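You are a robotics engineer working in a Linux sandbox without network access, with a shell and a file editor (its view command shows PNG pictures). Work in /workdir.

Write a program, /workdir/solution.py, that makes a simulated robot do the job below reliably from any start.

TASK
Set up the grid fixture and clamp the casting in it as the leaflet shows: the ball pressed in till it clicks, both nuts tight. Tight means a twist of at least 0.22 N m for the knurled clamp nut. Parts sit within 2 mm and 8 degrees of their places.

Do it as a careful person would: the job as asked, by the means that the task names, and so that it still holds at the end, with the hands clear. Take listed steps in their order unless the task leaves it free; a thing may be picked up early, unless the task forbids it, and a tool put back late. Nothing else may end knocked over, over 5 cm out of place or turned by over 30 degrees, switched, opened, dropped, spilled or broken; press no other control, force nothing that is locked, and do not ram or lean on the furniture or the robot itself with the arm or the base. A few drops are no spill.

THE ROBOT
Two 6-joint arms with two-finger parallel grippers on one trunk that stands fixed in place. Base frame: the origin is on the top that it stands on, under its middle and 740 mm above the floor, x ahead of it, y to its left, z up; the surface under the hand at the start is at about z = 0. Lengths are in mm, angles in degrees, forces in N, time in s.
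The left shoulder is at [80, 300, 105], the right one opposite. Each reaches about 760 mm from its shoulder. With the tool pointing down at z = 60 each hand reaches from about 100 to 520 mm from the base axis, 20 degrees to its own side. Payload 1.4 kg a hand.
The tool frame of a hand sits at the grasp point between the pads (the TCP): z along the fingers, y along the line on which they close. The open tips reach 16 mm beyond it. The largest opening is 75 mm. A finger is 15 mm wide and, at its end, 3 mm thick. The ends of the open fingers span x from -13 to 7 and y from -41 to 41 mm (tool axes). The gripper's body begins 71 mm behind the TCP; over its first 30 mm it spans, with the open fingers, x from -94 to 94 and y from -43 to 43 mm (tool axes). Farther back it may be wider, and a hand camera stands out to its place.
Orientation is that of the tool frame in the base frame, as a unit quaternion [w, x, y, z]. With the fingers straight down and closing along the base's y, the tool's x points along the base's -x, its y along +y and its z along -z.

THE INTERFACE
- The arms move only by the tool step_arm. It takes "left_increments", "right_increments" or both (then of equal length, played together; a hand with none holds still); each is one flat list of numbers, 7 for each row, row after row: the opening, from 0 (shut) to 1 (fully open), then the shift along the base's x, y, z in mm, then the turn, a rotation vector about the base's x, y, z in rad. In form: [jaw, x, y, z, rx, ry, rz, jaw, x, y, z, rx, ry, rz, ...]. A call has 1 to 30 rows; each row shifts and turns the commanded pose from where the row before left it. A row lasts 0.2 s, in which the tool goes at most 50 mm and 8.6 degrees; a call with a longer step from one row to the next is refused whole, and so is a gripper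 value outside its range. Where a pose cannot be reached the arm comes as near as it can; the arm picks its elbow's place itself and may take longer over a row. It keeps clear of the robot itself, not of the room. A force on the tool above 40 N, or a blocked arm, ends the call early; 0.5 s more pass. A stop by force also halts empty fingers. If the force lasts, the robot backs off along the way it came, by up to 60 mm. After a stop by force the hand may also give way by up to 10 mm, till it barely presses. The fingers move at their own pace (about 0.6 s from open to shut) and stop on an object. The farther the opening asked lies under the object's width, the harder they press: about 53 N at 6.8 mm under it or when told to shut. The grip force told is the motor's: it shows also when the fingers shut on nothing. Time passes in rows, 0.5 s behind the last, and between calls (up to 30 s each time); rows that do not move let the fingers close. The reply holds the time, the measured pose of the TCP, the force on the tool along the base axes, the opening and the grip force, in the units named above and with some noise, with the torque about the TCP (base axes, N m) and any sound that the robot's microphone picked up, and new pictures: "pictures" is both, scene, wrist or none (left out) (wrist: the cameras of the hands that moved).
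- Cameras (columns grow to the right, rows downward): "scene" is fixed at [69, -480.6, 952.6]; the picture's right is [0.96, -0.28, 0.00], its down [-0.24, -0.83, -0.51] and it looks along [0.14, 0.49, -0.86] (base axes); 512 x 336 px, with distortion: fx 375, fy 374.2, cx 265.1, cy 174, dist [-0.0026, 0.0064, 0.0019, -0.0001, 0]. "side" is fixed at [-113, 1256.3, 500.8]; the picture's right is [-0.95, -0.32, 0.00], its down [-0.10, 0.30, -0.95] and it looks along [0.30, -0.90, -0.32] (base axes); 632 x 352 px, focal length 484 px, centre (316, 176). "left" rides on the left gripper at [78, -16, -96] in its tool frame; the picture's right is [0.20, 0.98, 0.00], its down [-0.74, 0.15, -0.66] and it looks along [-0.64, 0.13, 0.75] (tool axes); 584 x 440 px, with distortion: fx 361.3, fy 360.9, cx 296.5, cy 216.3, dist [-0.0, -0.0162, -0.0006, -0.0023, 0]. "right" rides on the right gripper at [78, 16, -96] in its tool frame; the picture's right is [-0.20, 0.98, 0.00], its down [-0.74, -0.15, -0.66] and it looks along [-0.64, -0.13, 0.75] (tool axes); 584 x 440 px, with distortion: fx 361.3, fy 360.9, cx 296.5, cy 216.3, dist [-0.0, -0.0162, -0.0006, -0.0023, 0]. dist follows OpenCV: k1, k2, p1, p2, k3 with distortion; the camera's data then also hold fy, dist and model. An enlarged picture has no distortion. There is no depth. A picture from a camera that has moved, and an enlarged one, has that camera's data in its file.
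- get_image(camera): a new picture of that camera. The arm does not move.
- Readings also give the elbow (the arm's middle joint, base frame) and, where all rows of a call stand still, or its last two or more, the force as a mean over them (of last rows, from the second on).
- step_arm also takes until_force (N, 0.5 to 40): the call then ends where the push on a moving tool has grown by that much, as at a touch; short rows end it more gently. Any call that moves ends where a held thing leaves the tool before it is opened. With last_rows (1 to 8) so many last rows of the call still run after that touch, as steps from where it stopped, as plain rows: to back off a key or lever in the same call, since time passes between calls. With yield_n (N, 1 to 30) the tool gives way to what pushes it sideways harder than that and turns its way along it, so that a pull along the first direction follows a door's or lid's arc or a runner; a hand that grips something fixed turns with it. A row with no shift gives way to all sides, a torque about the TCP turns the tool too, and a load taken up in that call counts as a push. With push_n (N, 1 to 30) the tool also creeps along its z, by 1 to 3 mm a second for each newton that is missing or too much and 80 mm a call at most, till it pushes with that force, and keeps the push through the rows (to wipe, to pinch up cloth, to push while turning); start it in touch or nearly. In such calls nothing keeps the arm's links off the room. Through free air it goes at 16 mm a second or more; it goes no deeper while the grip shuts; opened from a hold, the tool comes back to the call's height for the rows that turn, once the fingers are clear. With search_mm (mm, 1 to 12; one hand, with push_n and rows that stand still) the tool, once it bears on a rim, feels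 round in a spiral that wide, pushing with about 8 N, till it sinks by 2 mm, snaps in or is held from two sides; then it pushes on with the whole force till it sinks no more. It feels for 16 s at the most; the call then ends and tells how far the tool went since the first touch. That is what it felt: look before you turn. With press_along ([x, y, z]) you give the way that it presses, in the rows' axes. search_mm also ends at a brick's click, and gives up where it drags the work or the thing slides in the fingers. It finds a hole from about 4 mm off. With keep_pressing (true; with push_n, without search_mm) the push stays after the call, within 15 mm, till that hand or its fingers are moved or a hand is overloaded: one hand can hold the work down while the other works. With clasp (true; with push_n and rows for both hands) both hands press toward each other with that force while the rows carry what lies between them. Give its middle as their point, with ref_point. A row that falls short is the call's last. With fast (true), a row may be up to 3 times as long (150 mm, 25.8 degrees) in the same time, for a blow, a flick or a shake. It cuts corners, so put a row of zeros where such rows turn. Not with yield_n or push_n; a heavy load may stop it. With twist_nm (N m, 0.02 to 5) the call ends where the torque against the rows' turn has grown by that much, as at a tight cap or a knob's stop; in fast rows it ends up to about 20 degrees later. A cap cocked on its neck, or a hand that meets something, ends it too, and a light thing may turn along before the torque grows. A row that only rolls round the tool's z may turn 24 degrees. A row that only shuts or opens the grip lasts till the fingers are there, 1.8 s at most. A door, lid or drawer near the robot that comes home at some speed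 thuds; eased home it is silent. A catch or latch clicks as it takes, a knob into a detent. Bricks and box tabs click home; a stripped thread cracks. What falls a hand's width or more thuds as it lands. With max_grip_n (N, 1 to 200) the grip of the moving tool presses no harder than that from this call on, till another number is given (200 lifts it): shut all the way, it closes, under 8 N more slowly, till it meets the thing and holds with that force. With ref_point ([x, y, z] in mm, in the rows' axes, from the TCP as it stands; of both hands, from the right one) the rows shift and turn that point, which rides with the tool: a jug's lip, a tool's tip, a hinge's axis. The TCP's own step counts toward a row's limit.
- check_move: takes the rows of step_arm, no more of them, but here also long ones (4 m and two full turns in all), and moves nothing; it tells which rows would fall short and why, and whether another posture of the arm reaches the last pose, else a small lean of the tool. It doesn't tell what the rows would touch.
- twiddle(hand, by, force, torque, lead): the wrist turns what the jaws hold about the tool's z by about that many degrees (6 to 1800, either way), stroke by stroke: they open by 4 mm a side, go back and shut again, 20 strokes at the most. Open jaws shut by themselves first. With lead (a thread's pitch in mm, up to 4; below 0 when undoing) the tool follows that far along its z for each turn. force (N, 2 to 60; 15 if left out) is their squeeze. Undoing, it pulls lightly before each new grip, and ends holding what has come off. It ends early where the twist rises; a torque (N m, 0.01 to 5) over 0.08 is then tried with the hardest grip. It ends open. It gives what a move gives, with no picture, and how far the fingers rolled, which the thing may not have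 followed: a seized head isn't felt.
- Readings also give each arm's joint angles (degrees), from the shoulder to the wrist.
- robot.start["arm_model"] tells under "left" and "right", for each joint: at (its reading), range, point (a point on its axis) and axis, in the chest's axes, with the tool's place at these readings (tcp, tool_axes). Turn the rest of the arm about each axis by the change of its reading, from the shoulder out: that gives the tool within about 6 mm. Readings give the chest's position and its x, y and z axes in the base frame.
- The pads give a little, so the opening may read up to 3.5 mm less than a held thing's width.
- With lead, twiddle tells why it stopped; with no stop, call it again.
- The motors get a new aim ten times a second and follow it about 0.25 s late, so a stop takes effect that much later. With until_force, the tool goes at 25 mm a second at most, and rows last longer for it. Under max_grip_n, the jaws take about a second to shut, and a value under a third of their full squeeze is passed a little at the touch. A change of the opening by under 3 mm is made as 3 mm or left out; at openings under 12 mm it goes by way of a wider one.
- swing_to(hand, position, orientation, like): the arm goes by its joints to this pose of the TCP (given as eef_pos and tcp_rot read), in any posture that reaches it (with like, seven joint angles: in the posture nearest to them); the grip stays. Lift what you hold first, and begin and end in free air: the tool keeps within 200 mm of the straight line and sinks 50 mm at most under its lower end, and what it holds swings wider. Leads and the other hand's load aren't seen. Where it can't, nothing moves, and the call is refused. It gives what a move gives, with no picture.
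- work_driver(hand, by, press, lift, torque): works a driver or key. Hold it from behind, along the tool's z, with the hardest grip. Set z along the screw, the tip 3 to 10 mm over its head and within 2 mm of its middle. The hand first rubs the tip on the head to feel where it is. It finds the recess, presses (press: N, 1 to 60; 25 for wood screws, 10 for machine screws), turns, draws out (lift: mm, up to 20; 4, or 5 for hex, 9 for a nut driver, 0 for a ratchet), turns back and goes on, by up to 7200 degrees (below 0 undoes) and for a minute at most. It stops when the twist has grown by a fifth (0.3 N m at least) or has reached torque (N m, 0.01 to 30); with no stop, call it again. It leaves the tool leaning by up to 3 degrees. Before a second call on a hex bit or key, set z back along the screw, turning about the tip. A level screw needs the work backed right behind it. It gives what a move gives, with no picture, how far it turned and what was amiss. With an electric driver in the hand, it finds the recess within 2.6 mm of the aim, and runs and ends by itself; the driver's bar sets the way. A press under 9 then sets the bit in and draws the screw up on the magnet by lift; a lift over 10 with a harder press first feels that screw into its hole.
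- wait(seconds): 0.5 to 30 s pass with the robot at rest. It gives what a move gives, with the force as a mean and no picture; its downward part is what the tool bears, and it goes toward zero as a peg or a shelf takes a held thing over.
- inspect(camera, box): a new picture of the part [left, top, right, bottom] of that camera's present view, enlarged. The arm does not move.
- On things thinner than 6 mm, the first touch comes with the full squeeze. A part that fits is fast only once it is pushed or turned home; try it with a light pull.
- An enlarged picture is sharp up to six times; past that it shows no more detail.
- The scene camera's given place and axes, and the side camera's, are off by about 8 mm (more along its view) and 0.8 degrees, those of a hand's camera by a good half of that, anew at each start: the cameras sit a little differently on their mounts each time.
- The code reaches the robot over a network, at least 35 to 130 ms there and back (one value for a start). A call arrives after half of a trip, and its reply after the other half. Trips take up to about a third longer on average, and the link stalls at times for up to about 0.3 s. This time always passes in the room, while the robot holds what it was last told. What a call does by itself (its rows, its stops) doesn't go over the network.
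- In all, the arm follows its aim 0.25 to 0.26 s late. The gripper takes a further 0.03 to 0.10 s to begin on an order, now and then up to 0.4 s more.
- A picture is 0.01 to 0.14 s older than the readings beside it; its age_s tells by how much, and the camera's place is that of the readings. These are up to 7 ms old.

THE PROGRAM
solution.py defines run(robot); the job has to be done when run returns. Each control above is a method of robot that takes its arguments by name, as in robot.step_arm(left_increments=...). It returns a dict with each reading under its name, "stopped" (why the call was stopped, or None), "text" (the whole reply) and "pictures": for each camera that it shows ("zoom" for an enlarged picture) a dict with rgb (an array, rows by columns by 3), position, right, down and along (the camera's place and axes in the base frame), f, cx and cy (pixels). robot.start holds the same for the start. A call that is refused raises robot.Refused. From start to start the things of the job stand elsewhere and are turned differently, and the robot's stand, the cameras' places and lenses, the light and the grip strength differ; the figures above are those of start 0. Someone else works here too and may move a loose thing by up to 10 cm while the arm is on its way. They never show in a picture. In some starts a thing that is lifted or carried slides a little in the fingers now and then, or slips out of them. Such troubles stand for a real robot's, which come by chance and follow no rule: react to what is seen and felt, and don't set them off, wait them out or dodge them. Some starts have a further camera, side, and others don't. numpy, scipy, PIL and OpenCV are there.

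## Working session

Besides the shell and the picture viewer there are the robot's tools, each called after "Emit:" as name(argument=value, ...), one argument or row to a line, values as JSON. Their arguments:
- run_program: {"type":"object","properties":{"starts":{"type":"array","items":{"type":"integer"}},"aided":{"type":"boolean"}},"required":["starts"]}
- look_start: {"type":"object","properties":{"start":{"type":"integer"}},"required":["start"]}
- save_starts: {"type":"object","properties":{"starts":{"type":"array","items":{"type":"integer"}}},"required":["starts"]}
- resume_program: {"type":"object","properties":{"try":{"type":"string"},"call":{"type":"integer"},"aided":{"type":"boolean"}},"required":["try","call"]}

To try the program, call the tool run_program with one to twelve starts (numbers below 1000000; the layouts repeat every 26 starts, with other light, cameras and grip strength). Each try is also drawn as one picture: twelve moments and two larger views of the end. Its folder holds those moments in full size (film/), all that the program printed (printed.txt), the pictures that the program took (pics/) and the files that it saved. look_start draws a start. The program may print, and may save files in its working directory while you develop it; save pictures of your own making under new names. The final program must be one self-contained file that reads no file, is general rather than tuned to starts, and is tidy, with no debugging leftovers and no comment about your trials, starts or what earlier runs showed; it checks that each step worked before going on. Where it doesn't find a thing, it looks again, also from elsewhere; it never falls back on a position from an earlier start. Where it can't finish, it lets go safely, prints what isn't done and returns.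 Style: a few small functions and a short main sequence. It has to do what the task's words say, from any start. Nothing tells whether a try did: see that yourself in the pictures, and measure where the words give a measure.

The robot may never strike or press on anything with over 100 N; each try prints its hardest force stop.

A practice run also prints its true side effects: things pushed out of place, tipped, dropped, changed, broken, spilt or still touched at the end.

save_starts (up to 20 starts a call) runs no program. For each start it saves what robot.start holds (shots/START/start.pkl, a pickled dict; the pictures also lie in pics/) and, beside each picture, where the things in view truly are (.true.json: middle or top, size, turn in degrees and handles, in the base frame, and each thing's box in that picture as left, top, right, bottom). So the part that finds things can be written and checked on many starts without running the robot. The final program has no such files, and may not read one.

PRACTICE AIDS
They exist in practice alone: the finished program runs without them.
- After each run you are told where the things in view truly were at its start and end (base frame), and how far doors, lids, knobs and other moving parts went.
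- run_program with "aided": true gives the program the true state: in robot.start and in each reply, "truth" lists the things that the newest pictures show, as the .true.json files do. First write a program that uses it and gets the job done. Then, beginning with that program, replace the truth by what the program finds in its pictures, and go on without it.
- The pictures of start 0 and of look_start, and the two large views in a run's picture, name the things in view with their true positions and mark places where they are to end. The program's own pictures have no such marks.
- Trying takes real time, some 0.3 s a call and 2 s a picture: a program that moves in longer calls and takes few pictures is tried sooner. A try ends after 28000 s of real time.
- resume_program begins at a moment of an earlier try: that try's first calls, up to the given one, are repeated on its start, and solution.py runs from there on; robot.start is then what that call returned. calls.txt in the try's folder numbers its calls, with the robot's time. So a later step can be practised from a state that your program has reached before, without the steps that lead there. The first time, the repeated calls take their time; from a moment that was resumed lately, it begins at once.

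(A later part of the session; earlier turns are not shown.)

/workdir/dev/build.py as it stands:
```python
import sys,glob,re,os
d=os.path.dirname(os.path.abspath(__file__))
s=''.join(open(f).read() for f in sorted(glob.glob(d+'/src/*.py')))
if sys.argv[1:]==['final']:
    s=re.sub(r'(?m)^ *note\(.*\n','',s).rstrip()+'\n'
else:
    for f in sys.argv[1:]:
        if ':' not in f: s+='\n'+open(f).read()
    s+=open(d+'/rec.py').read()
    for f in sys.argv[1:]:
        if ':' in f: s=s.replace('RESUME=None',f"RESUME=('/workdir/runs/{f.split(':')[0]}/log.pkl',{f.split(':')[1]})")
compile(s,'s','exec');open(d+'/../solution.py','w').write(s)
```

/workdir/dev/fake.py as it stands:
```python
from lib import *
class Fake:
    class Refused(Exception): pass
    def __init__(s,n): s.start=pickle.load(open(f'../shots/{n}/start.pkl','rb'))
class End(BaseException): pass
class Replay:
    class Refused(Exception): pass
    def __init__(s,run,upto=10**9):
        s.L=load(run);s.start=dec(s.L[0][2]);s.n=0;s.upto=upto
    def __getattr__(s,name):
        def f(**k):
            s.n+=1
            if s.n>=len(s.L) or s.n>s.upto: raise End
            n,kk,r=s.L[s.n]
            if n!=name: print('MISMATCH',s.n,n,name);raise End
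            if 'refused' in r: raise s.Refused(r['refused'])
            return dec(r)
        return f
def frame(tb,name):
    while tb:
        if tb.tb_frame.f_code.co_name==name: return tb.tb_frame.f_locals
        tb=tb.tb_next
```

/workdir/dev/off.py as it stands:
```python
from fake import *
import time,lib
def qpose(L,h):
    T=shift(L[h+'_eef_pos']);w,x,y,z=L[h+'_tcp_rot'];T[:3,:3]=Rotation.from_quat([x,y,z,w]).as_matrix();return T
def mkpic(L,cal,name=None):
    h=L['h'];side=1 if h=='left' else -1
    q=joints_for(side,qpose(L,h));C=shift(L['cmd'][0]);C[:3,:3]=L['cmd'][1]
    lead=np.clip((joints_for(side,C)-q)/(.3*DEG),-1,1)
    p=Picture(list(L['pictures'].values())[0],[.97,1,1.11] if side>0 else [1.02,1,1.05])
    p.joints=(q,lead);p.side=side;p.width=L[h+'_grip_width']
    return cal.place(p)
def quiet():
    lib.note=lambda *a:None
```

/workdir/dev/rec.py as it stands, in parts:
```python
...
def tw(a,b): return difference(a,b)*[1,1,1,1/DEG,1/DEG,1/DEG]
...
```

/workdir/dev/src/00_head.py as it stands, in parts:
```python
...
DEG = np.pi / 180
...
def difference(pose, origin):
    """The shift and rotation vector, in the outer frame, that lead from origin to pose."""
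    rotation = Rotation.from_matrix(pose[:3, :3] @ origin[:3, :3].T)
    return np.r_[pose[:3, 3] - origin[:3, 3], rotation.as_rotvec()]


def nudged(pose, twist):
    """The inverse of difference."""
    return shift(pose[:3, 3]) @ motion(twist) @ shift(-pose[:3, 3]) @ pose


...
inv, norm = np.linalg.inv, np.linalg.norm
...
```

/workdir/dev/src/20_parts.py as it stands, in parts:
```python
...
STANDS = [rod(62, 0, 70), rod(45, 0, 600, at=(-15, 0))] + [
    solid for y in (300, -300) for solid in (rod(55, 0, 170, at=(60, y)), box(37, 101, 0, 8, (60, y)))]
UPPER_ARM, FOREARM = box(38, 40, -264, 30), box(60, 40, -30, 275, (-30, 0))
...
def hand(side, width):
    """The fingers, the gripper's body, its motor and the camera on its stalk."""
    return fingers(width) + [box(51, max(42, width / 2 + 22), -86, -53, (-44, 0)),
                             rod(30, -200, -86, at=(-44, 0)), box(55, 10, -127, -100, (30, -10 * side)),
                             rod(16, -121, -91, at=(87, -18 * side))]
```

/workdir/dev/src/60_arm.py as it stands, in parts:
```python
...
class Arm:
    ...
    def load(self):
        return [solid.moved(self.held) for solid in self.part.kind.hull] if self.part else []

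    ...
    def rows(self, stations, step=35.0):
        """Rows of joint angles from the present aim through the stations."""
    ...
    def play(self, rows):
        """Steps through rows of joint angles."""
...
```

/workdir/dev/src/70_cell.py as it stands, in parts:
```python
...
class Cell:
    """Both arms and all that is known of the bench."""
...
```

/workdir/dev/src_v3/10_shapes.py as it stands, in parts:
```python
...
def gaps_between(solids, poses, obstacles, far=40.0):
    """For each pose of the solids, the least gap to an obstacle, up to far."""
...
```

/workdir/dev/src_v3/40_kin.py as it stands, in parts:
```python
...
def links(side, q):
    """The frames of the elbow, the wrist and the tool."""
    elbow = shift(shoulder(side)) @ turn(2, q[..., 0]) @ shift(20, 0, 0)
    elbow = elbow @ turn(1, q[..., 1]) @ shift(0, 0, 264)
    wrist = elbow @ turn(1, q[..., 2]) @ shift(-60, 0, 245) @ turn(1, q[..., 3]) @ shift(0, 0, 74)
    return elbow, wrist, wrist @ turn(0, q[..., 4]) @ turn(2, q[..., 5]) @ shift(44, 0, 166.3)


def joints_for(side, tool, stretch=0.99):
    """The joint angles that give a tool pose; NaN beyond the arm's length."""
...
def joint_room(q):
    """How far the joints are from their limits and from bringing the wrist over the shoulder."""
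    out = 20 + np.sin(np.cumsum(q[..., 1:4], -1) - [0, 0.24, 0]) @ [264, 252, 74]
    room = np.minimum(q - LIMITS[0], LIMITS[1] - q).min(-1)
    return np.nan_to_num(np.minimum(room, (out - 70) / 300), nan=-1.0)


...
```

```bash
cd /workdir/runs; grep -v -E "\] (plate|sweep)" 023_start0/notes.txt | cut -c1-135 | head -150
```

```text
[111 0] furniture [(array([-294.,  -21.]), np.float64(178.0)), (array([-90., 222.]), np.float64(1.0))]
[111 0] stock 
   locating pin 0.78 [481.97 188.24  20.7 ] 1 
   tooling ball 0.82 [528.34  24.69   8.65] 0 
   rest pad 0.76 [162.62 165.01  20.75] 1 
   clamp nut 0.85 [ 370.81 -118.17   13.82] 1 
   strap clamp 0.98 [205.54 -11.24   6.93] 1 
   rest pad 0.72 [198.48 257.17  20.93] 1 
   heel post 0.77 [169.51 439.42  20.79] 1 
   locating pin 0.80 [260.25 363.39  20.93] 1 
   rest pad 0.78 [421.   456.19  20.61] 1 
   heel post 0.71 [433.88 305.78  20.89] 1 
   strap clamp 0.98 [ 213.46 -295.26    6.86] 1 
   clamp nut 0.88 [ 497.28 -336.56   14.13] 1 
   casting 0.78 [ 504.07 -165.23   16.38] 1
[111 0] leg rest pad 18.0 left from [421.   456.19  20.61] 1 tilt 5 to [330.32  69.76  22.  ] 1 tilt 5
[116 0] loose rest pad 0.89 0.87 [-0.43  0.02  1.72  0.   -0.01 -0.  ]
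[117 286]   at grip 40 [ 0.48  1.76  2.62  0.12 -0.47  0.11] [ 2.5  1.3 -1.1]
[122 0]   held 0.81 242 [-0.57  0.06 -0.09  0.03 -0.14  0.11]
[123 0]   plate 1.0 836 [ 0.7  -0.33  0.29 -0.12 -0.1  -0.01]
[124 303]   over [-0.3   0.29 -0.53  0.03  0.04  0.26]
[125 308]   down [ 1.59 -0.59 13.81 -0.92 -0.73 -0.23] [ 2.  -2.1  6.6]
[128 0]   held 0.8 237 [-0.01 -0.01  0.03  0.04  0.05  0.08]
[129 0]   plate 1.0 849 [ 0.66 -0.14  0.1  -0.06 -0.03 -0.02]
[131 326]   over [-0.19  0.4   0.16  0.23  0.06  0.16]
[132 331]   down [ 2.13 -0.53 13.78 -1.26 -0.89 -0.23] [-0.7  0.   5.3]
[135 0]   held 0.8 236 [ 0.05 -0.02 -0.11 -0.   -0.03  0.04]
[136 0]   plate 1.0 832 [ 0.83  0.16 -0.13 -0.17 -0.01  0.07]
[139 353]   over [ 0.66 -1.35  1.24 -0.16 -0.44 -0.37]
[140 358]   down [ 0.52  0.95  1.4  -0.25  0.08  0.14] [ 0.   0.  -0.3]
[141 361]   home [-0.17  0.28  0.69 -0.35  0.12  0.14] [-1.6  1.2  1.1]
[144 0]   plate 1.0 942 [ 1.31  0.89  0.16 -0.16 -0.05  0.26]
[145 0]   seated rest pad 0.66 163 [-0.25 -0.27  0.63  0.28  0.06 -0.  ]
[145 0] leg rest pad 19.0 left from [162.62 165.01  20.75] 1 tilt 5 to [359.54 130.14  22.  ] 1 tilt 5
[149 0] loose rest pad 0.89 0.9 [-0.63  0.08  0.75  0.    0.02  0.  ]
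[150 379]   at grip 40 [ 0.3   0.12 -0.13 -0.02 -0.05  0.52] [-0.9  0.  -0.2]
[155 0]   held 0.71 172 [-0.64  0.06  0.15  0.34  0.39 -0.08]
[156 0]   plate 0.95 764 [-0.27  0.6   0.01  0.13  0.09 -0.02]
[157 395]   over [ 0.28 -0.49 -0.14 -0.08 -0.07 -0.15]
[158 400]   down [ 0.27  0.74  1.47 -0.25 -0.27 -0.22] [-1.6  0.3 -0.7]
[159 402]   home [ 0.16 -0.79  0.51 -0.12 -0.48 -0.01] [ 1.3 -0.4  1.6]
[162 0]   plate 1.0 434 [-0.44  0.67  0.11  0.14  0.16 -0.06]
[163 0]   seated rest pad 0.71 186 [-0.03 -0.07  0.27 -0.28 -0.08 -0.  ]
[163 0] leg rest pad 19.0 left from [197.89 257.64  21.28] 1 tilt 5 to [361.1   10.15  22.  ] 1 tilt 5
[167 0] loose rest pad 0.92 0.84 [-0.24 -0.2   0.33  0.    0.01  0.  ]
[168 422]   at grip 40 [-0.62  0.06  0.26  0.06  0.05 -0.11] [-0.8 -0.1 -0.9]
[173 0]   held 0.76 187 [-0.12  0.11  0.01 -0.06  0.36 -0.12]
[174 0]   plate 0.98 754 [ 0.42  0.02 -0.05 -0.38 -0.15  0.03]
[177 448]   over [ 0.04 -0.86  0.52  0.04 -0.05  0.03]
[178 453]   down [-0.15 -0.05  3.   -0.48 -0.12 -0.09] [-1.3 -0.7 -0.7]
[179 456]   home [ 0.36 -0.11  0.21 -0.46 -0.09  0.28] [-0.7 -0.9  0.7]
[182 0]   plate 0.99 420 [ 0.26 -0.14 -0.09 -0.26 -0.08  0.04]
[183 0]   seated rest pad 0.72 194 [ 0.26  0.04  0.63 -0.29 -0.36  0.  ]
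[183 0] leg locating pin 18.0 left from [260.25 363.39  20.93] 1 tilt 5 to [389.93 100.53  22.  ] 1 tilt 5
[187 0] loose locating pin 0.73 0.82 [ 2.89 -0.94  0.03  0.   -0.01 -0.  ]
[188 475]   at grip 36 [-0.21  0.48  0.35  0.04  0.17  0.18] [-0.5  0.2 -0.6]
[193 0]   held 0.87 273 [-0.32  0.16 -0.08 -0.06 -0.05  0.01]
[194 0]   plate 1.0 672 [ 0.95  0.43  0.25 -0.08 -0.    0.06]
[195 492]   over [-0.4  -0.3   0.07 -0.03 -0.01  0.14]
[196 497]   down [ 0.34  0.15  0.83 -0.24  0.03 -0.17] [ 0.8  0.1 -0.5]
[197 500]   home [ 0.51  0.38 -0.16 -0.17 -0.07  0.35] [-0.8  0.8  0.5]
[200 0]   plate 1.0 680 [ 1.16  0.4   0.48 -0.11 -0.13  0.03]
[201 0]   seated locating pin 0.48 188 [-0.49 -0.5   0.93 -0.66  0.2   0.  ]
[201 0] leg locating pin 18.0 left from [481.97 188.24  20.7 ] 1 tilt 10 to [390.71  40.54  22.  ] 1 tilt 10
[205 0] loose locating pin 0.75 0.79 [ 2.27  1.2   0.17 -0.   -0.01 -0.  ]
[206 518]   at grip 36 [-0.93 -2.03  2.08  0.08 -0.2  -0.15] [-0.3  1.1 -0.8]
[211 0]   held 0.82 276 [ 0.25  0.14 -0.88 -0.16 -0.4   0.04]
[212 0]   plate 1.0 524 [ 0.45 -0.56  0.07 -0.18 -0.15 -0.05]
[213 534]   over [ 0.14  0.31 -0.26  0.14  0.1   0.31]
[214 539]   down [ 0.42  0.18 13.56 -1.2  -0.91 -0.33] [-0.6  1.   4.2]
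[217 0]   held 0.83 272 [ 0.03 -0.   -0.04  0.05 -0.06  0.  ]
[218 0]   plate 1.0 534 [ 0.54 -0.35  0.33 -0.19 -0.08 -0.04]
[221 561]   over [ 0.08 -0.97 -0.05 -0.07 -0.19 -0.16]
[222 566]   down [ 0.99 -0.66 13.71 -0.99 -0.85 -0.32] [ 2.4 -1.   6.5]
[225 0]   held 0.82 272 [ 0.05 -0.02 -0.11  0.04 -0.13 -0.  ]
[226 0]   plate 1.0 527 [ 0.31 -0.43  0.01 -0.22 -0.06  0.01]
[229 588]   over [-0.58  0.55 -1.36 -0.04  0.16  0.19]
[230 594]   down [ 0.75  0.95  2.3  -0.22 -0.16 -0.23] [ 2.1 -1.6  1.1]
[231 596]   home [ 0.84  0.43  0.52 -0.1  -0.18 -0.22] [ 1.5 -1.   0.6]
[234 0]   plate 1.0 465 [ 0.15 -0.61  0.18 -0.18 -0.09 -0.03]
[235 0]   seated locating pin 0.49 183 [-0.23 -0.55  0.83 -0.67  0.23  0.  ]
[235 0] leg heel post 19.0 left from [170.66 439.07  20.1 ] 1 tilt 5 to [358.77 190.14  22.  ] 1 tilt 5
[239 0] loose heel post 0.8 0.66 [ 0.18 -0.77  0.49  0.   -0.01 -0.  ]
[240 617]   at grip 36 [ 0.27 -0.12  0.83  0.   -0.06  0.01] [-0.1  0.   0.7]
[245 0]   held 0.7 208 [-1.03  0.22 -0.31  0.04 -0.32 -0.04]
[246 0]   plate 1.0 507 [ 0.56  0.05  0.16 -0.1  -0.1   0.02]
[249 643]   over [-1.15  1.25 -0.19  0.1   0.23 -0.06]
[250 648]   down [ 0.42  0.54  1.69  0.03 -0.08 -0.07] [ 0.6 -0.3  0.6]
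[251 651]   home [ 0.45 -0.07 -0.69  0.03 -0.06 -0.07] [ 1.2 -0.2  0.1]
[254 0]   plate 1.0 305 [ 0.57  0.54  0.53 -0.13 -0.08  0.11]
[255 0]   seated heel post 0.63 205 [ 0.82 -0.12  0.29 -0.63 -1.3   0.  ]
[255 0] leg heel post 19.0 left from [433.88 305.78  20.89] 1 tilt 15 to [361.87 -49.84  22.  ] 1 tilt 15
[259 0] loose heel post 0.79 0.82 [ 3.78 -0.43 -0.92 -0.01  0.01 -0.  ]
[260 670]   at grip 36 [-1.11 -0.05  2.21  0.14 -0.01  0.01] [-0.7 -0.7 -0.2]
[265 0]   held 0.92 285 [-0.52  0.35 -0.06  0.08  1.07  0.01]
[266 0]   plate 1.0 424 [ 0.03 -1.02  0.12 -0.2  -0.07  0.03]
[269 696]   over [ 0.75 -1.15  1.23 -0.08 -0.27  0.24]
[270 702]   down [ 0.68 -0.71 -1.21 -0.42 -0.03 -0.15] [ 0.8 -0.6 -1.2]
[271 704]   home [ 0.31 -0.96 -1.27 -0.52 -0.14 -0.25] [0.  0.4 1.1]
[274 0]   plate 1.0 335 [ 0.53 -0.41  0.12 -0.16 -0.07 -0.06]
[275 0]   seated heel post 0.71 167 [-0.08 -0.11 -0.54 -0.27  1.66 -0.  ]
[275 0] leg tooling ball 67.0 left from [528.34  24.69   8.65] 0 tilt 25 to [ 147.67 -112.62    9.  ] 0 tilt 25
[279 0] loose tooling ball 0.88 0.75 [ 2.1  -0.22 -0.02 -0.26 -1.04 -0.23]
[280 730]   at grip 31 [-0.38 -0.21  1.86  0.   -0.16 -0.05] [ 2.5 -1.4  0.1]
[285 0]   held 0.56 135 [-0.05  0.32 -0.82  0.17  0.54  0.42]
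[288 751] leg tooling ball 34.0 left from [ 147.58 -105.62    9.  ] 0 tilt 45 to [301.49 -20.62  22.  ] 1 tilt 45
[292 0] loose tooling ball 0.45 0.84 [ 2.9  -0.14  0.34 -0.31 -0.    0.22]
[293 762]   at grip 36 [-0.44 -0.75  2.12 -0.05 -0.08 -0.04] [-0.5  0.2  0.4]
[298 0]   held 0.65 112 [ 1.61  1.25 -0.26 -1.95  3.35 -1.89]
[299 0]   plate 1.0 407 [-0.15  0.47  0.35  0.07  0.03  0.01]
[302 790]   over [-0.06  1.27 -0.43  0.18  0.27  0.05]
[303 796]   down [ 2.88  0.29  5.86  0.19 -0.99 -0.19] [0.5 0.2 0.8]
[304 798]   home [ 1.87 -0.32  5.5   0.   -1.06 -0.11] [-0.7  1.2  1.3]
[307 0]   held 0.59 109 [-0.64  0.19  0.49 -0.06  0.99 -0.26]
[308 0]   plate 1.0 404 [ 0.29  0.31  0.53  0.03  0.06 -0.07]
[309 811]   over [-0.55  0.11 -0.13 -0.03  0.19  0.21]
[310 816]   down [ 0.83 -1.28  3.95 -0.22 -0.54 -0.44] [ 0.1 -0.2 -1. ]
[311 819]   home [ 1.46 -0.56  2.71  0.09 -0.85 -0.3 ] [-0.3 -1.1  0.6]
[314 0]   plate 1.0 446 [-0.01  0.57  0.5   0.1   0.   -0.03]
[315 0]   seated tooling ball 0.66 145 [-0.15 -0.03  3.05  0.27 -0.09  0.  ]
[319 0]   plate 1.0 302 [ 0.35  0.69 -0.32 -0.02  0.11  0.07]
[320 0]   seated tooling ball 0.49 156 [-0.26  0.08  1.5   0.16 -0.12  0.  ]
[325 0]   plate 1.0 349 [-0.89 -0.19 -0.53 -0.18  0.08 -0.04]
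[326 0]   seated tooling ball 0.31 102 [-0.74 -0.28  1.55 -0.45  0.75  0.  ]
[330 863]   press 0 [-0.41  1.37  1.47  0.16 -0.15  0.14] [ 0.6  0.3 -0.2] 5.4
[331 864]   press 4 [-0.45  2.1   0.46  0.38 -0.22  0.2 ] [2.3 2.  2.7] 5.4
[332 866]   press 8 [-1.23  2.74  0.32  0.56 -0.14  0.23] [3.9 2.5 5.9] 5.4
[333 867]   press 12 [-0.76  2.26  0.09  1.11 -0.62  0.18] [ 0.1 -1.   5.8] 5.4
[334 869]   press 16 [-0.66  2.76 -0.13  1.33 -0.7   0.18] [-0.4 -1.2  7.2] 5.4
[335 871]   press 20 [-0.49  2.61 -0.24  1.5  -0.9   0.16] [ 0.7 -0.8  9.1] 5.4
[336 872]   press 24 [-0.8   2.84 -0.46  1.71 -0.99  0.26] [-0.1 -1.8  9.8] 5.4
[337 874]   press 28 [-0.2   2.14 -0.49  2.32 -1.    0.03] [-0.4 -1.2 11.9] 5.4
[338 875]   press 32 [-0.22  2.25 -0.59  2.5  -1.2  -0.04] [ 0.5 -2.3 13.1] 5.4
[339 877]   > step_arm None ['heard: snap']
[339 877]   press 36 [ 0.66  1.16 -1.84  2.6  -1.25 -0.17] [-0.5 -2.5 16.2] 5.4
[341 0]   plate 1.0 437 [-1.77  0.61 -0.56 -0.19  0.09  0.15]
[342 0]   seated tooling ball 0.35 95 [-0.66 -0.34  0.48 -0.5   0.99  0.  ]
[342 0] leg casting 29.0 right from [ 504.07 -165.23   16.38] 1 tilt 15 to [360.32  70.15  36.  ] 1 tilt 15
[346 0] loose casting 0.64 0.67 [-0.05 -1.44 -0.97 -0.04 -0.03 -0.03]
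[347 898]   at grip 62 [-0.66 -0.15 -0.77 -0.02  0.23  0.05] [-2.6 -3.4 -0.4]
[353 0]   held 0.67 431 [ 0.15 -0.    0.08 -0.19  3.92 -0.64]
[354 0]   plate 1.0 309 [-0.39  0.68  0.23  0.1   0.23 -0.08]
[357 929]   over [-0.36 -0.74 -1.71 -0.23  0.24 -0.03]
[358 934]   down [-0.05  0.84  0.21  0.02 -0.07  0.07] [-1.5 -1.4 -5.7]
[359 937]   home [ 0.37  0.98 -0.67  0.44 -0.32 -0.05] [-0.7 -0.9 -5.2]
[362 0]   plate 1.0 249 [-1.04  0.59 -0.17 -0.09  0.09  0.12]
[363 0]   seated casting 0.59 244 [-1.    0.39 -0.48 -0.02  0.91  0.4 ]
[363 0] leg strap clamp 21.0 right from [205.54 -11.24   6.93] 1 tilt 15 to [361.48 -19.84  43.  ] 1 tilt 15
[368 0] loose strap clamp 0.91 0.91 [-0.43 -0.47 -1.   -0.   -0.01 -0.11]
[369 961]   at grip 49 [ 0.04  1.68  1.28  0.46 -0.03  0.3 ] [0.1 0.1 0. ]
```

```bash
cd /workdir/runs; grep -E "TROUBLE|>|leg|REFUSED|no photo" 023_start1/notes.txt | cut -c1-250 | head -60
```

```text
[103 0] leg rest pad 18.0 left from [220.48 206.5   20.28] 1 tilt 5 to [312.6  -31.26  22.  ] 1 tilt 5
[140 0] leg rest pad 19.0 left from [460.19 137.84  20.58] 1 tilt 5 to [341.5   29.28  22.  ] 1 tilt 5
[176 0] leg rest pad 60.0 left from [427.35 279.41  11.03] 0 tilt 4 to [192.62 -33.45  11.  ] 0 tilt 5
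[183 482]   > step_arm stopped in row 4 (left hand): the held thing left the tool; the commanded pose is now the measured one ['stopped in row 4 (left hand): the held thing left the tool; the commanded pose is now the measured one']
[183 482] TROUBLE the left arm: stopped in row 4 (left hand): the held thing left the tool; the commanded pose is now the measured one
[188 0] leg rest pad 106.0 left from [419.71 282.96   6.57] -1 tilt 35 to [296.78  13.46  33.  ] 0 tilt 55
[201 538] leg rest pad 44.0 right from [301.82   8.6   33.  ] 0 tilt 45 to [343.69 -90.7   22.  ] 1 tilt 45
[232 0] leg locating pin 18.0 left from [310.53 433.62  20.9 ] 1 tilt 5 to [372.04  -0.17  22.  ] 1 tilt 5
[253 0] leg locating pin 19.0 left from [198.74 328.61  20.93] 1 tilt 15 to [373.14 -60.16  22.  ] 1 tilt 15
[273 0] leg heel post 19.0 left from [223.84 140.15  20.7 ] 1 tilt 5 to [340.41  89.27  22.  ] 1 tilt 5
[293 0] leg heel post 24.0 left from [410.48 231.44  20.37] 1 tilt 25 to [ 344.79 -150.69   22.  ] 1 tilt 25
[313 0] leg tooling ball inf left from [323.36 148.03   8.46] 0 tilt 86 to [ 284.25 -121.79   22.  ] 1 tilt 175
[313 0] TROUBLE the tooling ball can't be gripped where it lies
[338 0] leg tooling ball inf left from [321.56 148.93   8.89] 0 tilt 86 to [ 284.25 -121.79   22.  ] 1 tilt 175
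[338 0] TROUBLE the tooling ball can't be gripped where it lies
[359 0] leg tooling ball inf left from [322.18 146.17   8.87] 0 tilt 86 to [ 284.25 -121.79   22.  ] 1 tilt 175
[359 0] TROUBLE the tooling ball can't be gripped where it lies
[361 926]   > step_arm None ['left hand out of reach, approached as far as the arm can: row 8 (row 8: joint 4 at its end (1 is at the shoulder); short by 7.0 mm and 2.0 degrees)']
[382 0] leg tooling ball inf left from [324.46 149.3    8.81] 0 tilt 85 to [ 284.25 -121.79   22.  ] 1 tilt 175
[382 0] TROUBLE the tooling ball can't be gripped where it lies
[399 0] leg tooling ball 224.0 left from [322.52 148.54   8.86] 0 tilt 10 to [189.34 146.52   9.  ] 0 tilt 10
[412 1021] leg tooling ball 40.0 right from [189.46 139.52   9.  ] 0 tilt 45 to [ 284.25 -121.79   22.  ] 1 tilt 45
[418 0] TROUBLE the tooling ball is no longer where it was
[423 0] leg tooling ball 43.0 right from [180.84 141.39   8.83] 0 tilt 45 to [ 284.25 -121.79   22.  ] 1 tilt 45
[463 1144]   > step_arm None ['heard: snap']
[471 0] leg casting 20.0 right from [ 417.79 -289.45   16.46] 1 tilt 5 to [342.6  -30.71  36.  ] 1 tilt 5
[499 0] leg strap clamp 20.0 right from [169.99  50.06   6.39] 1 tilt 0 to [ 344.24 -120.69   43.  ] 1 tilt 0
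[519 0] leg strap clamp 23.0 right from [ 138.14 -199.71    6.65] 1 tilt 15 to [340.95  59.28  43.  ] 1 tilt 15
[520 1288]   > step_arm stopped in row 8 (right hand): the arm was blocked (arm near the robot's body); the commanded pose is now the measured one ['stops so far: 1', "stopped in row 8 (right hand): the arm was blocked (arm near the robot's body); th
[520 1288] TROUBLE the right arm: stopped in row 8 (right hand): the arm was blocked (arm near the robot's body); the commanded pose is now the measured one
[521 1289]   > step_arm None ['stops so far: 1']
[522 1292]   > step_arm None ['stops so far: 1']
[522 1292] leg strap clamp 25.0 right from [ 138.14 -199.71    6.65] 1 tilt 15 to [340.95  59.28  43.  ] 1 tilt 15
[523 1293]   > step_arm None ['stops so far: 1']
[524 1298]   > step_arm None ['stops so far: 1']
[527 1300]   > step_arm None ["right hand out of reach, approached as far as the arm can: row 1 (row 1: the arm would meet the robot's body; short by 5.0 mm and 1.0 degrees)", 'stops so far: 1']
[527 1300] TROUBLE the right arm: a pose was out of reach
[528 1301]   > step_arm None ['stops so far: 1']
[529 1304]   > step_arm None ['stops so far: 1']
[529 1304] leg strap clamp 29.0 right from [ 137.86 -199.92    6.42] 1 tilt 30 to [340.95  59.28  43.  ] 1 tilt 30
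[530 1305]   > step_arm stopped in row 3 (right hand): the arm was blocked (arm near the robot's body); the commanded pose is now the measured one ["right hand out of reach, approached as far as the arm can: row 3 (row 3: the arm would meet the robot
[530 1305] TROUBLE the right arm: stopped in row 3 (right hand): the arm was blocked (arm near the robot's body); the commanded pose is now the measured one
[531 1307]   > step_arm None ['stops so far: 2']
[532 1310]   > step_arm None ['stops so far: 2']
[532 1310] leg strap clamp 33.0 right from [ 137.86 -199.92    6.42] 1 tilt 20 to [340.95  59.28  43.  ] 1 tilt 20
[533 1311]   > step_arm None ["right hand out of reach, approached as far as the arm can: row 3 (row 3: the arm would meet the robot's body; short by 17.0 mm and 1.0 degrees)", 'stops so far: 2']
[533 1311] TROUBLE the right arm: a pose was out of reach
[534 1312]   > step_arm None ['stops so far: 2']
[535 1315]   > step_arm None ['stops so far: 2']
[535 1315] leg strap clamp 42.0 right from [ 137.86 -199.92    6.42] 1 tilt 30 to [340.95  59.28  43.  ] 1 tilt 30
[536 1316]   > step_arm None ["right hand out of reach, approached as far as the arm can: row 2 (row 2: the arm would meet the robot's body; short by 17.0 mm and 3.0 degrees)", 'stops so far: 2']
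[536 1316] TROUBLE the right arm: a pose was out of reach
[537 1318]   > step_arm None ['stops so far: 2']
[538 1321]   > step_arm None ['stops so far: 2']
[538 1321] leg strap clamp 37.0 right from [ 137.86 -199.92    6.42] 1 tilt 25 to [340.95  59.28  43.  ] 1 tilt 25
[539 1322]   > step_arm None ["right hand out of reach, approached as far as the arm can: row 2 (row 2: the arm would meet the robot's body; short by 22.0 mm and 1.0 degrees)", 'stops so far: 2']
[539 1322] TROUBLE the right arm: a pose was out of reach
[540 1323]   > step_arm None ['stops so far: 2']
[541 1326]   > step_arm None ['stops so far: 2']
[541 1326] leg strap clamp 38.0 right from [ 137.86 -199.92    6.42] 1 tilt 30 to [340.95  59.28  43.  ] 1 tilt 30
```

View /workdir/runs/023_start0/film.png

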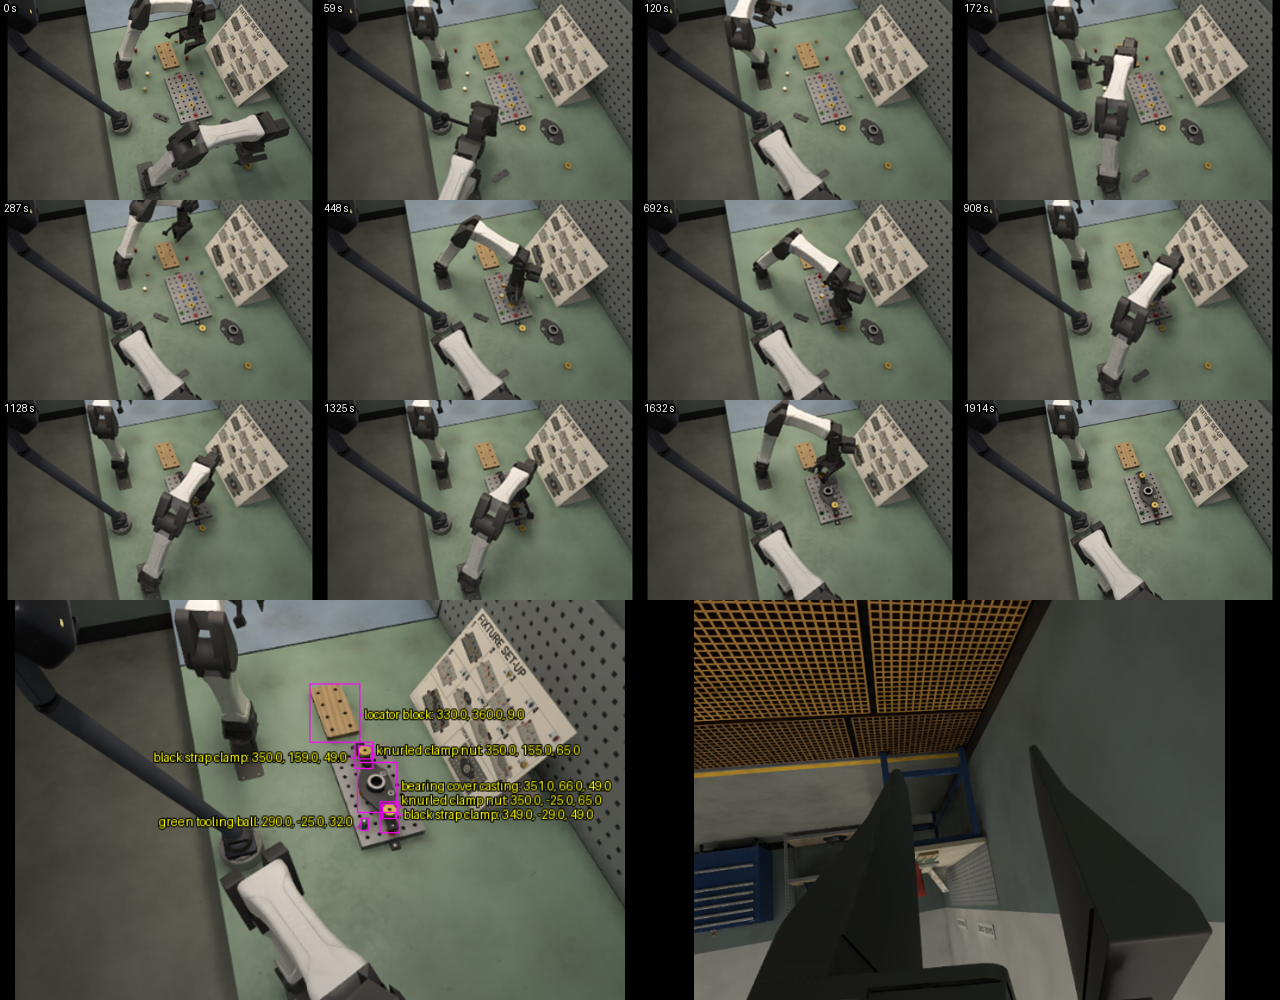

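```bash
cd /workdir/runs; grep -v -E "\] +(plate|sweep)" 023_start0/notes.txt | awk '/leg strap/{f=1} f' | cut -c1-125 | awk '!/firm/ || ($5>0.1)' | head -110
```

```text
[363 0] leg strap clamp 21.0 right from [205.54 -11.24   6.93] 1 tilt 15 to [361.48 -19.84  43.  ] 1 tilt 15
[368 0] loose strap clamp 0.91 0.91 [-0.43 -0.47 -1.   -0.   -0.01 -0.11]
[369 961]   at grip 49 [ 0.04  1.68  1.28  0.46 -0.03  0.3 ] [0.1 0.1 0. ]
[374 0]   held 0.7 131 [-0.79 -0.09  0.41  0.21 -0.22 -0.35]
[378 986]   over [ 0.42  0.68  0.9   0.3  -0.25  0.19]
[379 992]   down [ 0.45  0.88 10.43  0.25 -0.34  0.11] [-1.  -1.3 -1.4]
[380 994]   home [ 0.6  -0.26  1.04  0.21 -0.29 -0.02] [ 1.6  1.1 -1.2]
[384 0]   seated strap clamp 0.69 174 [ 0.1   0.17 -0.58 -0.34 -0.11  0.04]
[384 0] leg strap clamp 50.0 right from [ 213.46 -295.26    6.86] 1 tilt 15 to [ 147.67 -112.62    0.  ] 1 tilt 15
[388 0] loose strap clamp 0.83 0.8 [-0.53  1.54  1.48 -0.    0.01 -0.09]
[389 1024]   at grip 52 [-0.05 -0.25  0.76  0.13  0.05 -0.03] [ 0.  -1.3  0. ]
[394 0]   held 0.63 125 [-0.84 -0.15  0.22 -0.06  0.73 -0.19]
[397 1044] leg strap clamp 19.0 left from [ 147.54 -102.62    7.  ] 1 tilt 5 to [359.15 160.14  43.  ] 1 tilt 5
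[403 0] loose strap clamp 0.88 0.9 [-1.57 -0.45 -0.13 -0.01 -0.01 -0.22]
[404 1067]   at grip 52 [ 0.12 -0.36  1.99 -0.51 -0.01  0.04] [-0.9  5.6 -1.3]
[409 0]   held 0.67 123 [-0.82  0.28  0.59 -0.32 -0.51  0.06]
[411 1084]   over [ 0.2   0.29  0.17 -0.05 -0.01  0.07]
[412 1089]   down [ 0.91  0.79 10.66 -0.13 -0.42  0.11] [ 0.   0.5 -0.9]
[413 1092]   home [ 0.56  0.54 -0.38 -0.21 -0.34  0.12] [ 0.7 -0.6 -0.7]
[417 0]   seated strap clamp 0.7 180 [-0.18 -0.32 -0.81  0.3   0.04  0.14]
[417 0] leg clamp nut 18.0 right from [ 497.28 -336.56   14.13] 1 tilt 10 to [361.48 -19.84  62.  ] 1 tilt 10
[422 0] loose clamp nut 0.93 0.88 [ 0.65  3.57  0.66  0.    0.   -0.  ]
[423 1116]   at grip 50 [-0.07  0.56  1.39 -0.24 -0.04 -0.05] [-1.5  0.  -0.2]
[428 0]   held 0.89 212 [-0.54 -0.13  0.07  0.26 -0.44 -0.81]
[432 1143]   over [-0.02 -1.23  0.77 -0.41  0.2  -0.22]
[433 1148]   down [-0.04  0.53  1.01  0.47 -0.35 -0.07] [1.7 1.6 1.6]
[434 1151]   home [-0.89  1.28  0.66  0.44 -0.33  0.15] [-3.3 -2.9 -1.1]
[438 0]   seated clamp nut 0.88 234 [ 0.18 -0.37  0.78 -0.39 -0.05  0.  ]
[438 0] stroke right 26 15.0
[442 0]   seated clamp nut 0.85 233 [ 0.26  0.01  0.65  0.1  -0.19 -0.  ]
[450 0]   seated clamp nut 0.83 258 [-0.07  0.03  0.14  0.1   0.59  0.  ]
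[457 0]   seated clamp nut 0.83 264 [-0.07  0.05 -0.25  0.06  0.65  0.  ]
[464 0]   seated clamp nut 0.8 251 [-0.18  0.07 -0.8   0.1   0.66 -0.  ]
[471 0]   seated clamp nut 0.8 252 [-0.1   0.06 -1.17  0.12  0.65 -0.  ]
[478 0]   seated clamp nut 0.8 252 [-0.04  0.06 -1.53  0.19  0.61 -0.  ]
[485 0]   seated clamp nut 0.84 261 [-0.11  0.08 -2.    0.17  0.68  0.  ]
[492 0]   seated clamp nut 0.83 262 [-0.12  0.04 -2.45  0.09  0.65  0.  ]
[499 0]   seated clamp nut 0.82 260 [-0.11  0.05 -2.86  0.04  0.67 -0.  ]
[506 0]   seated clamp nut 0.82 262 [-0.13  0.06 -3.3   0.14  0.67 -0.  ]
[513 0]   seated clamp nut 0.82 255 [-0.09  0.04 -3.72  0.02  0.67 -0.  ]
[520 0]   seated clamp nut 0.78 248 [-0.22  0.1  -4.24  0.23  0.69 -0.  ]
[527 0]   seated clamp nut 0.78 245 [-0.14  0.03 -4.62  0.02  0.68 -0.  ]
[534 0]   seated clamp nut 0.8 249 [-0.2   0.07 -5.11  0.13  0.68 -0.  ]
[541 0]   seated clamp nut 0.8 253 [-0.16  0.09 -5.46  0.14  0.69 -0.  ]
[548 0]   seated clamp nut 0.81 257 [-0.27  0.05 -5.98  0.15  0.69 -0.  ]
[563 0]   seated clamp nut 0.77 244 [-0.27  0.04 -6.4   0.06  0.72 -0.  ]
[578 0]   seated clamp nut 0.78 251 [-0.22 -0.01 -6.79  0.01  0.69 -0.01]
[583 1491]     firm 12 0.12 [-0.18  0.18 -0.    0.17  0.83  1.18] 30.9
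[584 1493]     firm 15 0.13 [-0.31  0.71  0.09  0.38  0.66  1.28] 30.9
[585 1494]     firm 16 0.17 [-0.08  0.56  0.21  0.52  0.64  1.31] 30.9
[586 1495]     firm 17 0.21 [-0.11  0.73  0.39  0.55  0.4   1.75] 30.9
[587 1496]     firm 18 0.25 [0.13 0.76 0.52 0.74 0.27 2.38] 30.9
[588 1498]     firm 19 0.22 [0.02 0.61 0.3  0.82 0.19 1.96] 30.9
[590 1500]     firm 23 0.43 [ 0.75  0.8   0.6   0.59 -0.12  3.18] 30.3
[595 0]   seated clamp nut 0.78 223 [ 0.01  0.09 -6.96  0.12  0.43 -0.01]
[597 1513]     firm 3 0.47 [-0.28  1.73 -0.91  0.13  0.2   3.52] 30.9
[601 0]   seated clamp nut 0.8 225 [ 0.14  0.11 -6.89  0.2   0.39 -0.01]
[603 1522] leg clamp nut 21.0 left from [ 370.81 -118.17   13.82] 1 tilt 20 to [359.15 160.14  62.  ] 1 tilt 20
[609 0] loose clamp nut 0.89 0.83 [ 0.6  -0.32  1.07 -0.03 -0.01 -0.  ]
[610 1546]   at grip 50 [-0.55  0.49 -4.43  0.27  0.28  0.03] [ 2.5 -2.5  0.5]
[615 0]   held 0.83 203 [-1.3   0.13  0.33  0.14 -1.19  0.59]
[617 1563]   over [ 0.5   0.18 -0.36 -0.06 -0.06  0.23]
[618 1568]   down [-0.31 -1.33  0.22 -0.15 -0.41 -0.38] [-1.4  0.4  0.5]
[619 1571]   home [ 0.06 -0.56  0.32 -0.13 -0.29 -0.2 ] [-0.8  0.1  0.9]
[623 0]   seated clamp nut 0.83 245 [-0.11 -0.03  0.53  0.2  -0.03 -0.  ]
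[623 0] stroke left 40 0.0
[627 0]   seated clamp nut 0.76 222 [ 0.15 -0.27  0.92 -0.46  0.28 -0.  ]
[636 0]   seated clamp nut 0.77 225 [-0.01 -0.2  -0.12 -0.48  0.3  -0.  ]
[644 0]   seated clamp nut 0.75 209 [ 0.01 -0.33 -0.81 -0.75  0.34 -0.  ]
[652 0]   seated clamp nut 0.75 212 [-0.06 -0.3  -1.49 -0.59  0.33 -0.  ]
[660 0]   seated clamp nut 0.78 222 [-0.03 -0.24 -2.15 -0.53  0.39  0.  ]
[668 0]   seated clamp nut 0.74 208 [-0.07 -0.29 -2.91 -0.69  0.38  0.  ]
[676 0]   seated clamp nut 0.76 216 [-0.13 -0.23 -3.57 -0.47  0.41  0.01]
[684 0]   seated clamp nut 0.74 211 [-0.13 -0.22 -4.26 -0.39  0.44  0.01]
[692 0]   seated clamp nut 0.74 211 [-0.04 -0.17 -4.83 -0.41  0.37  0.01]
[700 0]   seated clamp nut 0.72 209 [ 0.01 -0.21 -5.51 -0.47  0.29  0.01]
[709 1820]     firm 24 0.11 [-1.04  1.01  0.28 -0.31  0.89  1.65] 30.9
[719 0]   seated clamp nut 0.73 211 [ 0.05 -0.15 -6.13 -0.25  0.28  0.02]
[738 0]   seated clamp nut 0.74 208 [-0.03 -0.13 -6.88 -0.25  0.37  0.02]
[740 1879]     firm 3 0.15 [-0.73 -0.39 -0.15 -0.55 -0.1   1.99] 30.9
[741 1880]     firm 4 0.11 [-0.47 -0.42 -0.18 -0.65 -0.06  1.99] 30.9
[742 1882]     firm 7 0.21 [-0.58 -0.1  -0.33 -0.98 -0.11  2.85] 30.9
[743 1883]     firm 8 0.25 [-0.5  -0.11 -0.3  -0.89  0.15  2.93] 30.9
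[744 1884]     firm 9 0.2 [ 0.17  0.3  -0.3  -1.   -0.12  2.84] 30.6
[745 1885]     firm 10 0.21 [ 0.84  0.39 -0.22 -0.8  -0.3   3.25] 30.3
[746 1886]     firm 11 0.29 [ 1.02  0.28 -0.25 -0.89 -0.2   3.35] 30.3
[747 1888]     firm 12 0.36 [ 0.98  0.13 -0.17 -0.73 -0.28  3.6 ] 30.3
[748 1889]     firm 13 0.36 [ 1.16  0.01 -0.19 -0.81 -0.17  3.88] 30.3
[749 1890]     firm 14 0.42 [ 1.14 -0.23 -0.27 -0.89 -0.39  4.4 ] 30.3
[753 0]   seated clamp nut 0.78 222 [-0.07 -0.15 -7.08 -0.3   0.51  0.02]
[755 1901]     firm 3 0.45 [ 0.38  0.43 -0.55 -0.08 -0.21  4.01] 30.3
[759 0]   seated clamp nut 0.71 206 [ 0.07 -0.21 -6.9  -0.48  0.46  0.02]
```

```bash
cd /workdir/dev; cat > t44.py <<'EOF'
from off import *
L=load('023_start1')
for i in list(range(360,363))+list(range(519,535)):
    n,k,r=L[i]
    if n!='step_arm': continue
    h='left' if 'left_increments' in k else 'right';side=1 if h=='left' else -1
    j=i-1
    while h+'_eef_pos' not in L[j][2]: j-=1
    C=qpose(L[j][2],h)
    for row in np.reshape(k[h+'_increments'],(-1,7)): C=nudged(C,row[1:])
    T=qpose(r,h);q=joints_for(side,T,1.0)
    S=hand(side,75)
    print(i,h,len(k[h+'_increments'])//7,'end-(prev+sum)',tw(T,C),'q',q/DEG,'stand',[gaps_between(S,T[None],[s],200)[0].round() for s in (STANDS[1],STANDS[2 if side>0 else 4])],'upper',gaps_between(S,(inv(links(side,q)[0])@T)[None],[UPPER_ARM],200).round())
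    if i in(520,530): print(r['text'].split('chest axes')[-1][-420:])
EOF
python3 t44.py
```

```text
360 left 4 end-(prev+sum) [-0.4   0.4  -0.5   0.11  0.04 -0.  ] q [-55.93 -12.78  96.77  78.9    5.73 -97.55] stand [np.int64(52), np.int64(156)] upper [158]
361 left 13 end-(prev+sum) [ -0.37   4.75 -12.97  -0.23  -0.69   0.48] q [-56.77  -8.97  84.47  87.08   4.43 -97.84] stand [np.int64(50), np.int64(170)] upper [158]
362 left 7 end-(prev+sum) [-3.92  4.53 -1.04  1.08  0.15  0.5 ] q [-46.84  14.61  81.59  53.32  21.41 -91.63] stand [np.int64(194), np.int64(200)] upper [200]
520 right 8 end-(prev+sum) [13.93  3.45 14.53 -2.51  0.23 -3.27] q [ 46.45 -30.34 135.28  70.78 -13.48 -66.56] stand [np.int64(123), np.int64(22)] upper [19]
: [[1.0, 0.0, 0.0], [0.0, 1.0, 0.0], [0.0, 0.0, 1.0]]
stops so far: 1
stopped in row 8 (right hand): the arm was blocked (arm near the robot's body); the commanded pose is now the measured one
521 right 4 end-(prev+sum) [0.1 0.1 0.1 0.  0.  0. ] q [ 46.45 -30.3  135.24  70.78 -13.48 -66.56] stand [np.int64(123), np.int64(23)] upper [19]
522 right 12 end-(prev+sum) [ 3.65  2.15  0.21  0.32 -0.75 -0.1 ] q [ 46.12 -29.47 125.21  79.28 -13.18 -66.82] stand [np.int64(125), np.int64(26)] upper [37]
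523 right 3 end-(prev+sum) [ 2.04 -0.41  3.76 -0.53  0.33 -0.71] q [ 47.39 -33.98 140.06  68.11 -14.98 -68.25] stand [np.int64(121), np.int64(13)] upper [10]
524 right 21 end-(prev+sum) [-1.5  -1.1   1.6  -1.27  0.08  0.31] q [ 48.58 -33.42 139.43  68.96 -14.11 -67.43] stand [np.int64(119), np.int64(13)] upper [11]
527 right 19 end-(prev+sum) [ 4.8   0.47 47.86 -1.45 -0.34 -0.7 ] q [ 48.64 -33.42 139.46  68.93 -14.11 -67.37] stand [np.int64(119), np.int64(13)] upper [11]
528 right 4 end-(prev+sum) [-0.1  0.   0.   0.   0.   0. ] q [ 48.67 -33.44 139.47  68.93 -14.11 -67.33] stand [np.int64(119), np.int64(13)] upper [10]
529 right 12 end-(prev+sum) [-1.04 -1.45 -1.78 -0.21  0.27  0.14] q [ 48.28 -33.14 130.19  78.39 -14.21 -67.87] stand [np.int64(120), np.int64(11)] upper [22]
530 right 4 end-(prev+sum) [  0.65   0.95  32.59 -11.05  -4.34   0.2 ] q [ 41.92 -34.09 134.11  76.97 -19.13 -74.87] stand [np.int64(128), np.int64(8)] upper [9]
: [[1.0, 0.0, 0.0], [0.0, 1.0, 0.0], [0.0, 0.0, 1.0]]
stops so far: 2
stopped in row 3 (right hand): the arm was blocked (arm near the robot's body); the commanded pose is now the measured one
531 right 4 end-(prev+sum) [0.   0.1  0.   0.17 0.03 0.09] q [ 41.76 -34.14 134.14  76.98 -19.3  -75.13] stand [np.int64(128), np.int64(7)] upper [9]
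532 right 12 end-(prev+sum) [ 0.35  0.23  0.76 -0.35 -0.36  0.07] q [ 41.93 -32.7  123.71  85.84 -18.96 -75.1 ] stand [np.int64(128), np.int64(11)] upper [26]
533 right 4 end-(prev+sum) [ 1.75 -2.97 18.64 -0.92  0.24 -0.37] q [ 40.74 -35.53 137.32  74.03 -19.89 -75.6 ] stand [np.int64(129), np.int64(6)] upper [6]
534 right 4 end-(prev+sum) [-0.1  0.   0.   0.   0.   0. ] q [ 40.77 -35.55 137.33  74.03 -19.89 -75.57] stand [np.int64(129), np.int64(6)] upper [6]
```

```bash
cd /workdir/dev; cat > t45.py <<'EOF'
from off import *
L=load('023_start1')
print([j['range'] for j in L[0][2]['arm_model']['left']['joints']] if 'joints' in L[0][2]['arm_model']['left'] else L[0][2]['arm_model']['left'])
for i in (359,360,361,362):
    n,k,r=L[i];print(i,n,[x for x in k])
    if n!='step_arm': continue
    h='left';side=1
    j=i-1
    while h+'_eef_pos' not in L[j][2]: j-=1
    C=qpose(L[j][2],h)
    if h+'_increments' in k:
      for row in np.reshape(k[h+'_increments'],(-1,7)): C=nudged(C,row[1:]);print('   ',joints_for(1,C,1.)/DEG)
    print(r['left_joint angles'])
EOF
python3 t45.py
cat > exp/c1.py <<'EOF'
def run(robot):
    cell=Cell(robot);out=[]
    for arm in cell.arms: arm.play(arm.rows([np.r_[arm.aim[0],arm.rest[1:]],arm.rest]))
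    arm=cell.arms[1];side=-1
    arm.play(arm.rows([DEG*np.array([0,-10,95,70,0,0.])]*2));arm.aim=arm.joints
    rng=np.random.default_rng(1)
    q=rng.uniform(DEG*np.array([-60,-50,70,-20,-60,-115]),DEG*np.array([130,40,170,86,60,115]),(60000,6))
    el,_,T=links(side,q);ok=(T[:,2,3]>5)&(T[:,2,3]<200)&(T[:,2,2]<-.5)&(joint_room(q)>0);q,el,T=q[ok],el[ok],T[ok]
    S=hand(side,75)
    G=np.array([gaps_between(S,inv(el)@T,[UPPER_ARM],80),gaps_between(S,T,STANDS[4:],80),gaps_between(S,T,STANDS[:2],80)]).T
    C=links(side,arm.aim)[2]
    for j in range(3):
        idx=np.flatnonzero((G[:,j]>0)&(G[:,j]<45)&(np.delete(G,j,1).min(1)>G[:,j]+(-5 if j<2 else 5)))[:110]
        for i in idx:
            way=links(side,np.linspace(arm.aim,q[i],5))[2]
            r=robot.check_move(right_increments=np.ravel([[1,*difference(*p)] for p in zip(way[1:],way)]).tolist())
            out.append((j,q[i],G[i],r['text']))
    _pk.dump(out,open('probe.pkl','wb'))
EOF
python3 build.py exp/c1.py
```

```text
{'at': [0.53, 25.15, 0.0, 76.46, 78.46, 89.28, 0.68], 'range': [[-148.0, 173.0], [-88.0, 118.0], [0.0, 0.0], [2.0, 175.0], [-88.0, 88.0], [2.0, 178.0], [-118.0, 118.0]], 'point': [[60.0, 300.0, -40.9], [80.0, 299.8, 0.0], [80.0, 299.8, 0.0], [192.2, 298.8, 239.0], [444.2, 296.4, 248.5], [483.6, 296.1, 174.5], [444.1, 296.0, 139.2]], 'axis': [[0.0, 0.0, -1.0], [0.0092, 1.0, 0.0], [0.0, 0.0, 0.0], [0.0092, 1.0, 0.0], [0.0092, 1.0, 0.0], [1.0, -0.0092, -0.0011], [0.0012, 0.0125, 0.9999]], 'slides': [False, False, False, False, False, False, False], 'tcp': [399.9, 294.3, 8.3], 'tool_axes': [[-1.0, -0.0026, 0.0012], [-0.0026, 0.9999, -0.0125], [-0.0012, -0.0125, -0.9999]]}
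359 get_image ['camera']
360 step_arm ['pictures', 'left_increments']
    [-55.89 -12.73  96.65  78.86   5.76 -97.52]
    [-55.89 -12.73  96.65  78.86   5.76 -97.52]
    [-55.89 -12.73  96.65  78.86   5.76 -97.52]
    [-55.89 -12.73  96.65  78.86   5.76 -97.52]
[55.9, -12.7, 0.0, 96.7, 79.0, 84.3, 97.6]
361 step_arm ['pictures', 'left_increments']
    [-56.48 -11.52  94.75  79.8    5.33 -97.66]
    [-56.53  -9.26  91.68  81.73   5.75 -97.26]
    [-57.51 -10.76  91.89  81.05   4.12 -98.24]
    [-56.5   -8.23  87.88  84.49   5.75 -97.24]
    [-57.48  -9.66  88.01  83.84   4.13 -98.22]
    [-56.47  -7.06  83.89  87.32   5.76 -97.21]
    [-57.45  -8.42  83.91  86.7    4.14 -98.19]
    [-56.45  -5.73  79.66  90.22   5.77 -97.18]
    [-57.43  -7.02  79.57  89.64   4.14 -98.16]
    [-56.43  -5.    77.44  91.71   5.77 -97.17]
    [-57.27  -6.69  79.22  89.98   4.41 -98.  ]
    [-56.76  -5.66  78.13  91.04   5.24 -97.49]
    [-56.93  -6.01  78.5   90.68   4.96 -97.67]
[56.7, -9.0, 0.0, 84.5, 87.0, 85.6, 97.7]
362 step_arm ['pictures', 'left_increments']
    [-55.07  -4.88  83.86  81.3    7.41 -96.75]
    [-53.37  -0.8   83.25  75.53  10.4  -95.66]
    [-51.68   3.29  82.64  69.75  13.38 -94.56]
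    [-49.98   7.37  82.03  63.97  16.37 -93.47]
    [-48.28  11.45  81.42  58.19  19.36 -92.38]
    [-46.58  15.54  80.81  52.42  22.34 -91.29]
    [-46.58  15.54  80.81  52.42  22.34 -91.29]
[46.8, 14.5, 0.0, 81.8, 53.1, 68.6, 91.6]
```

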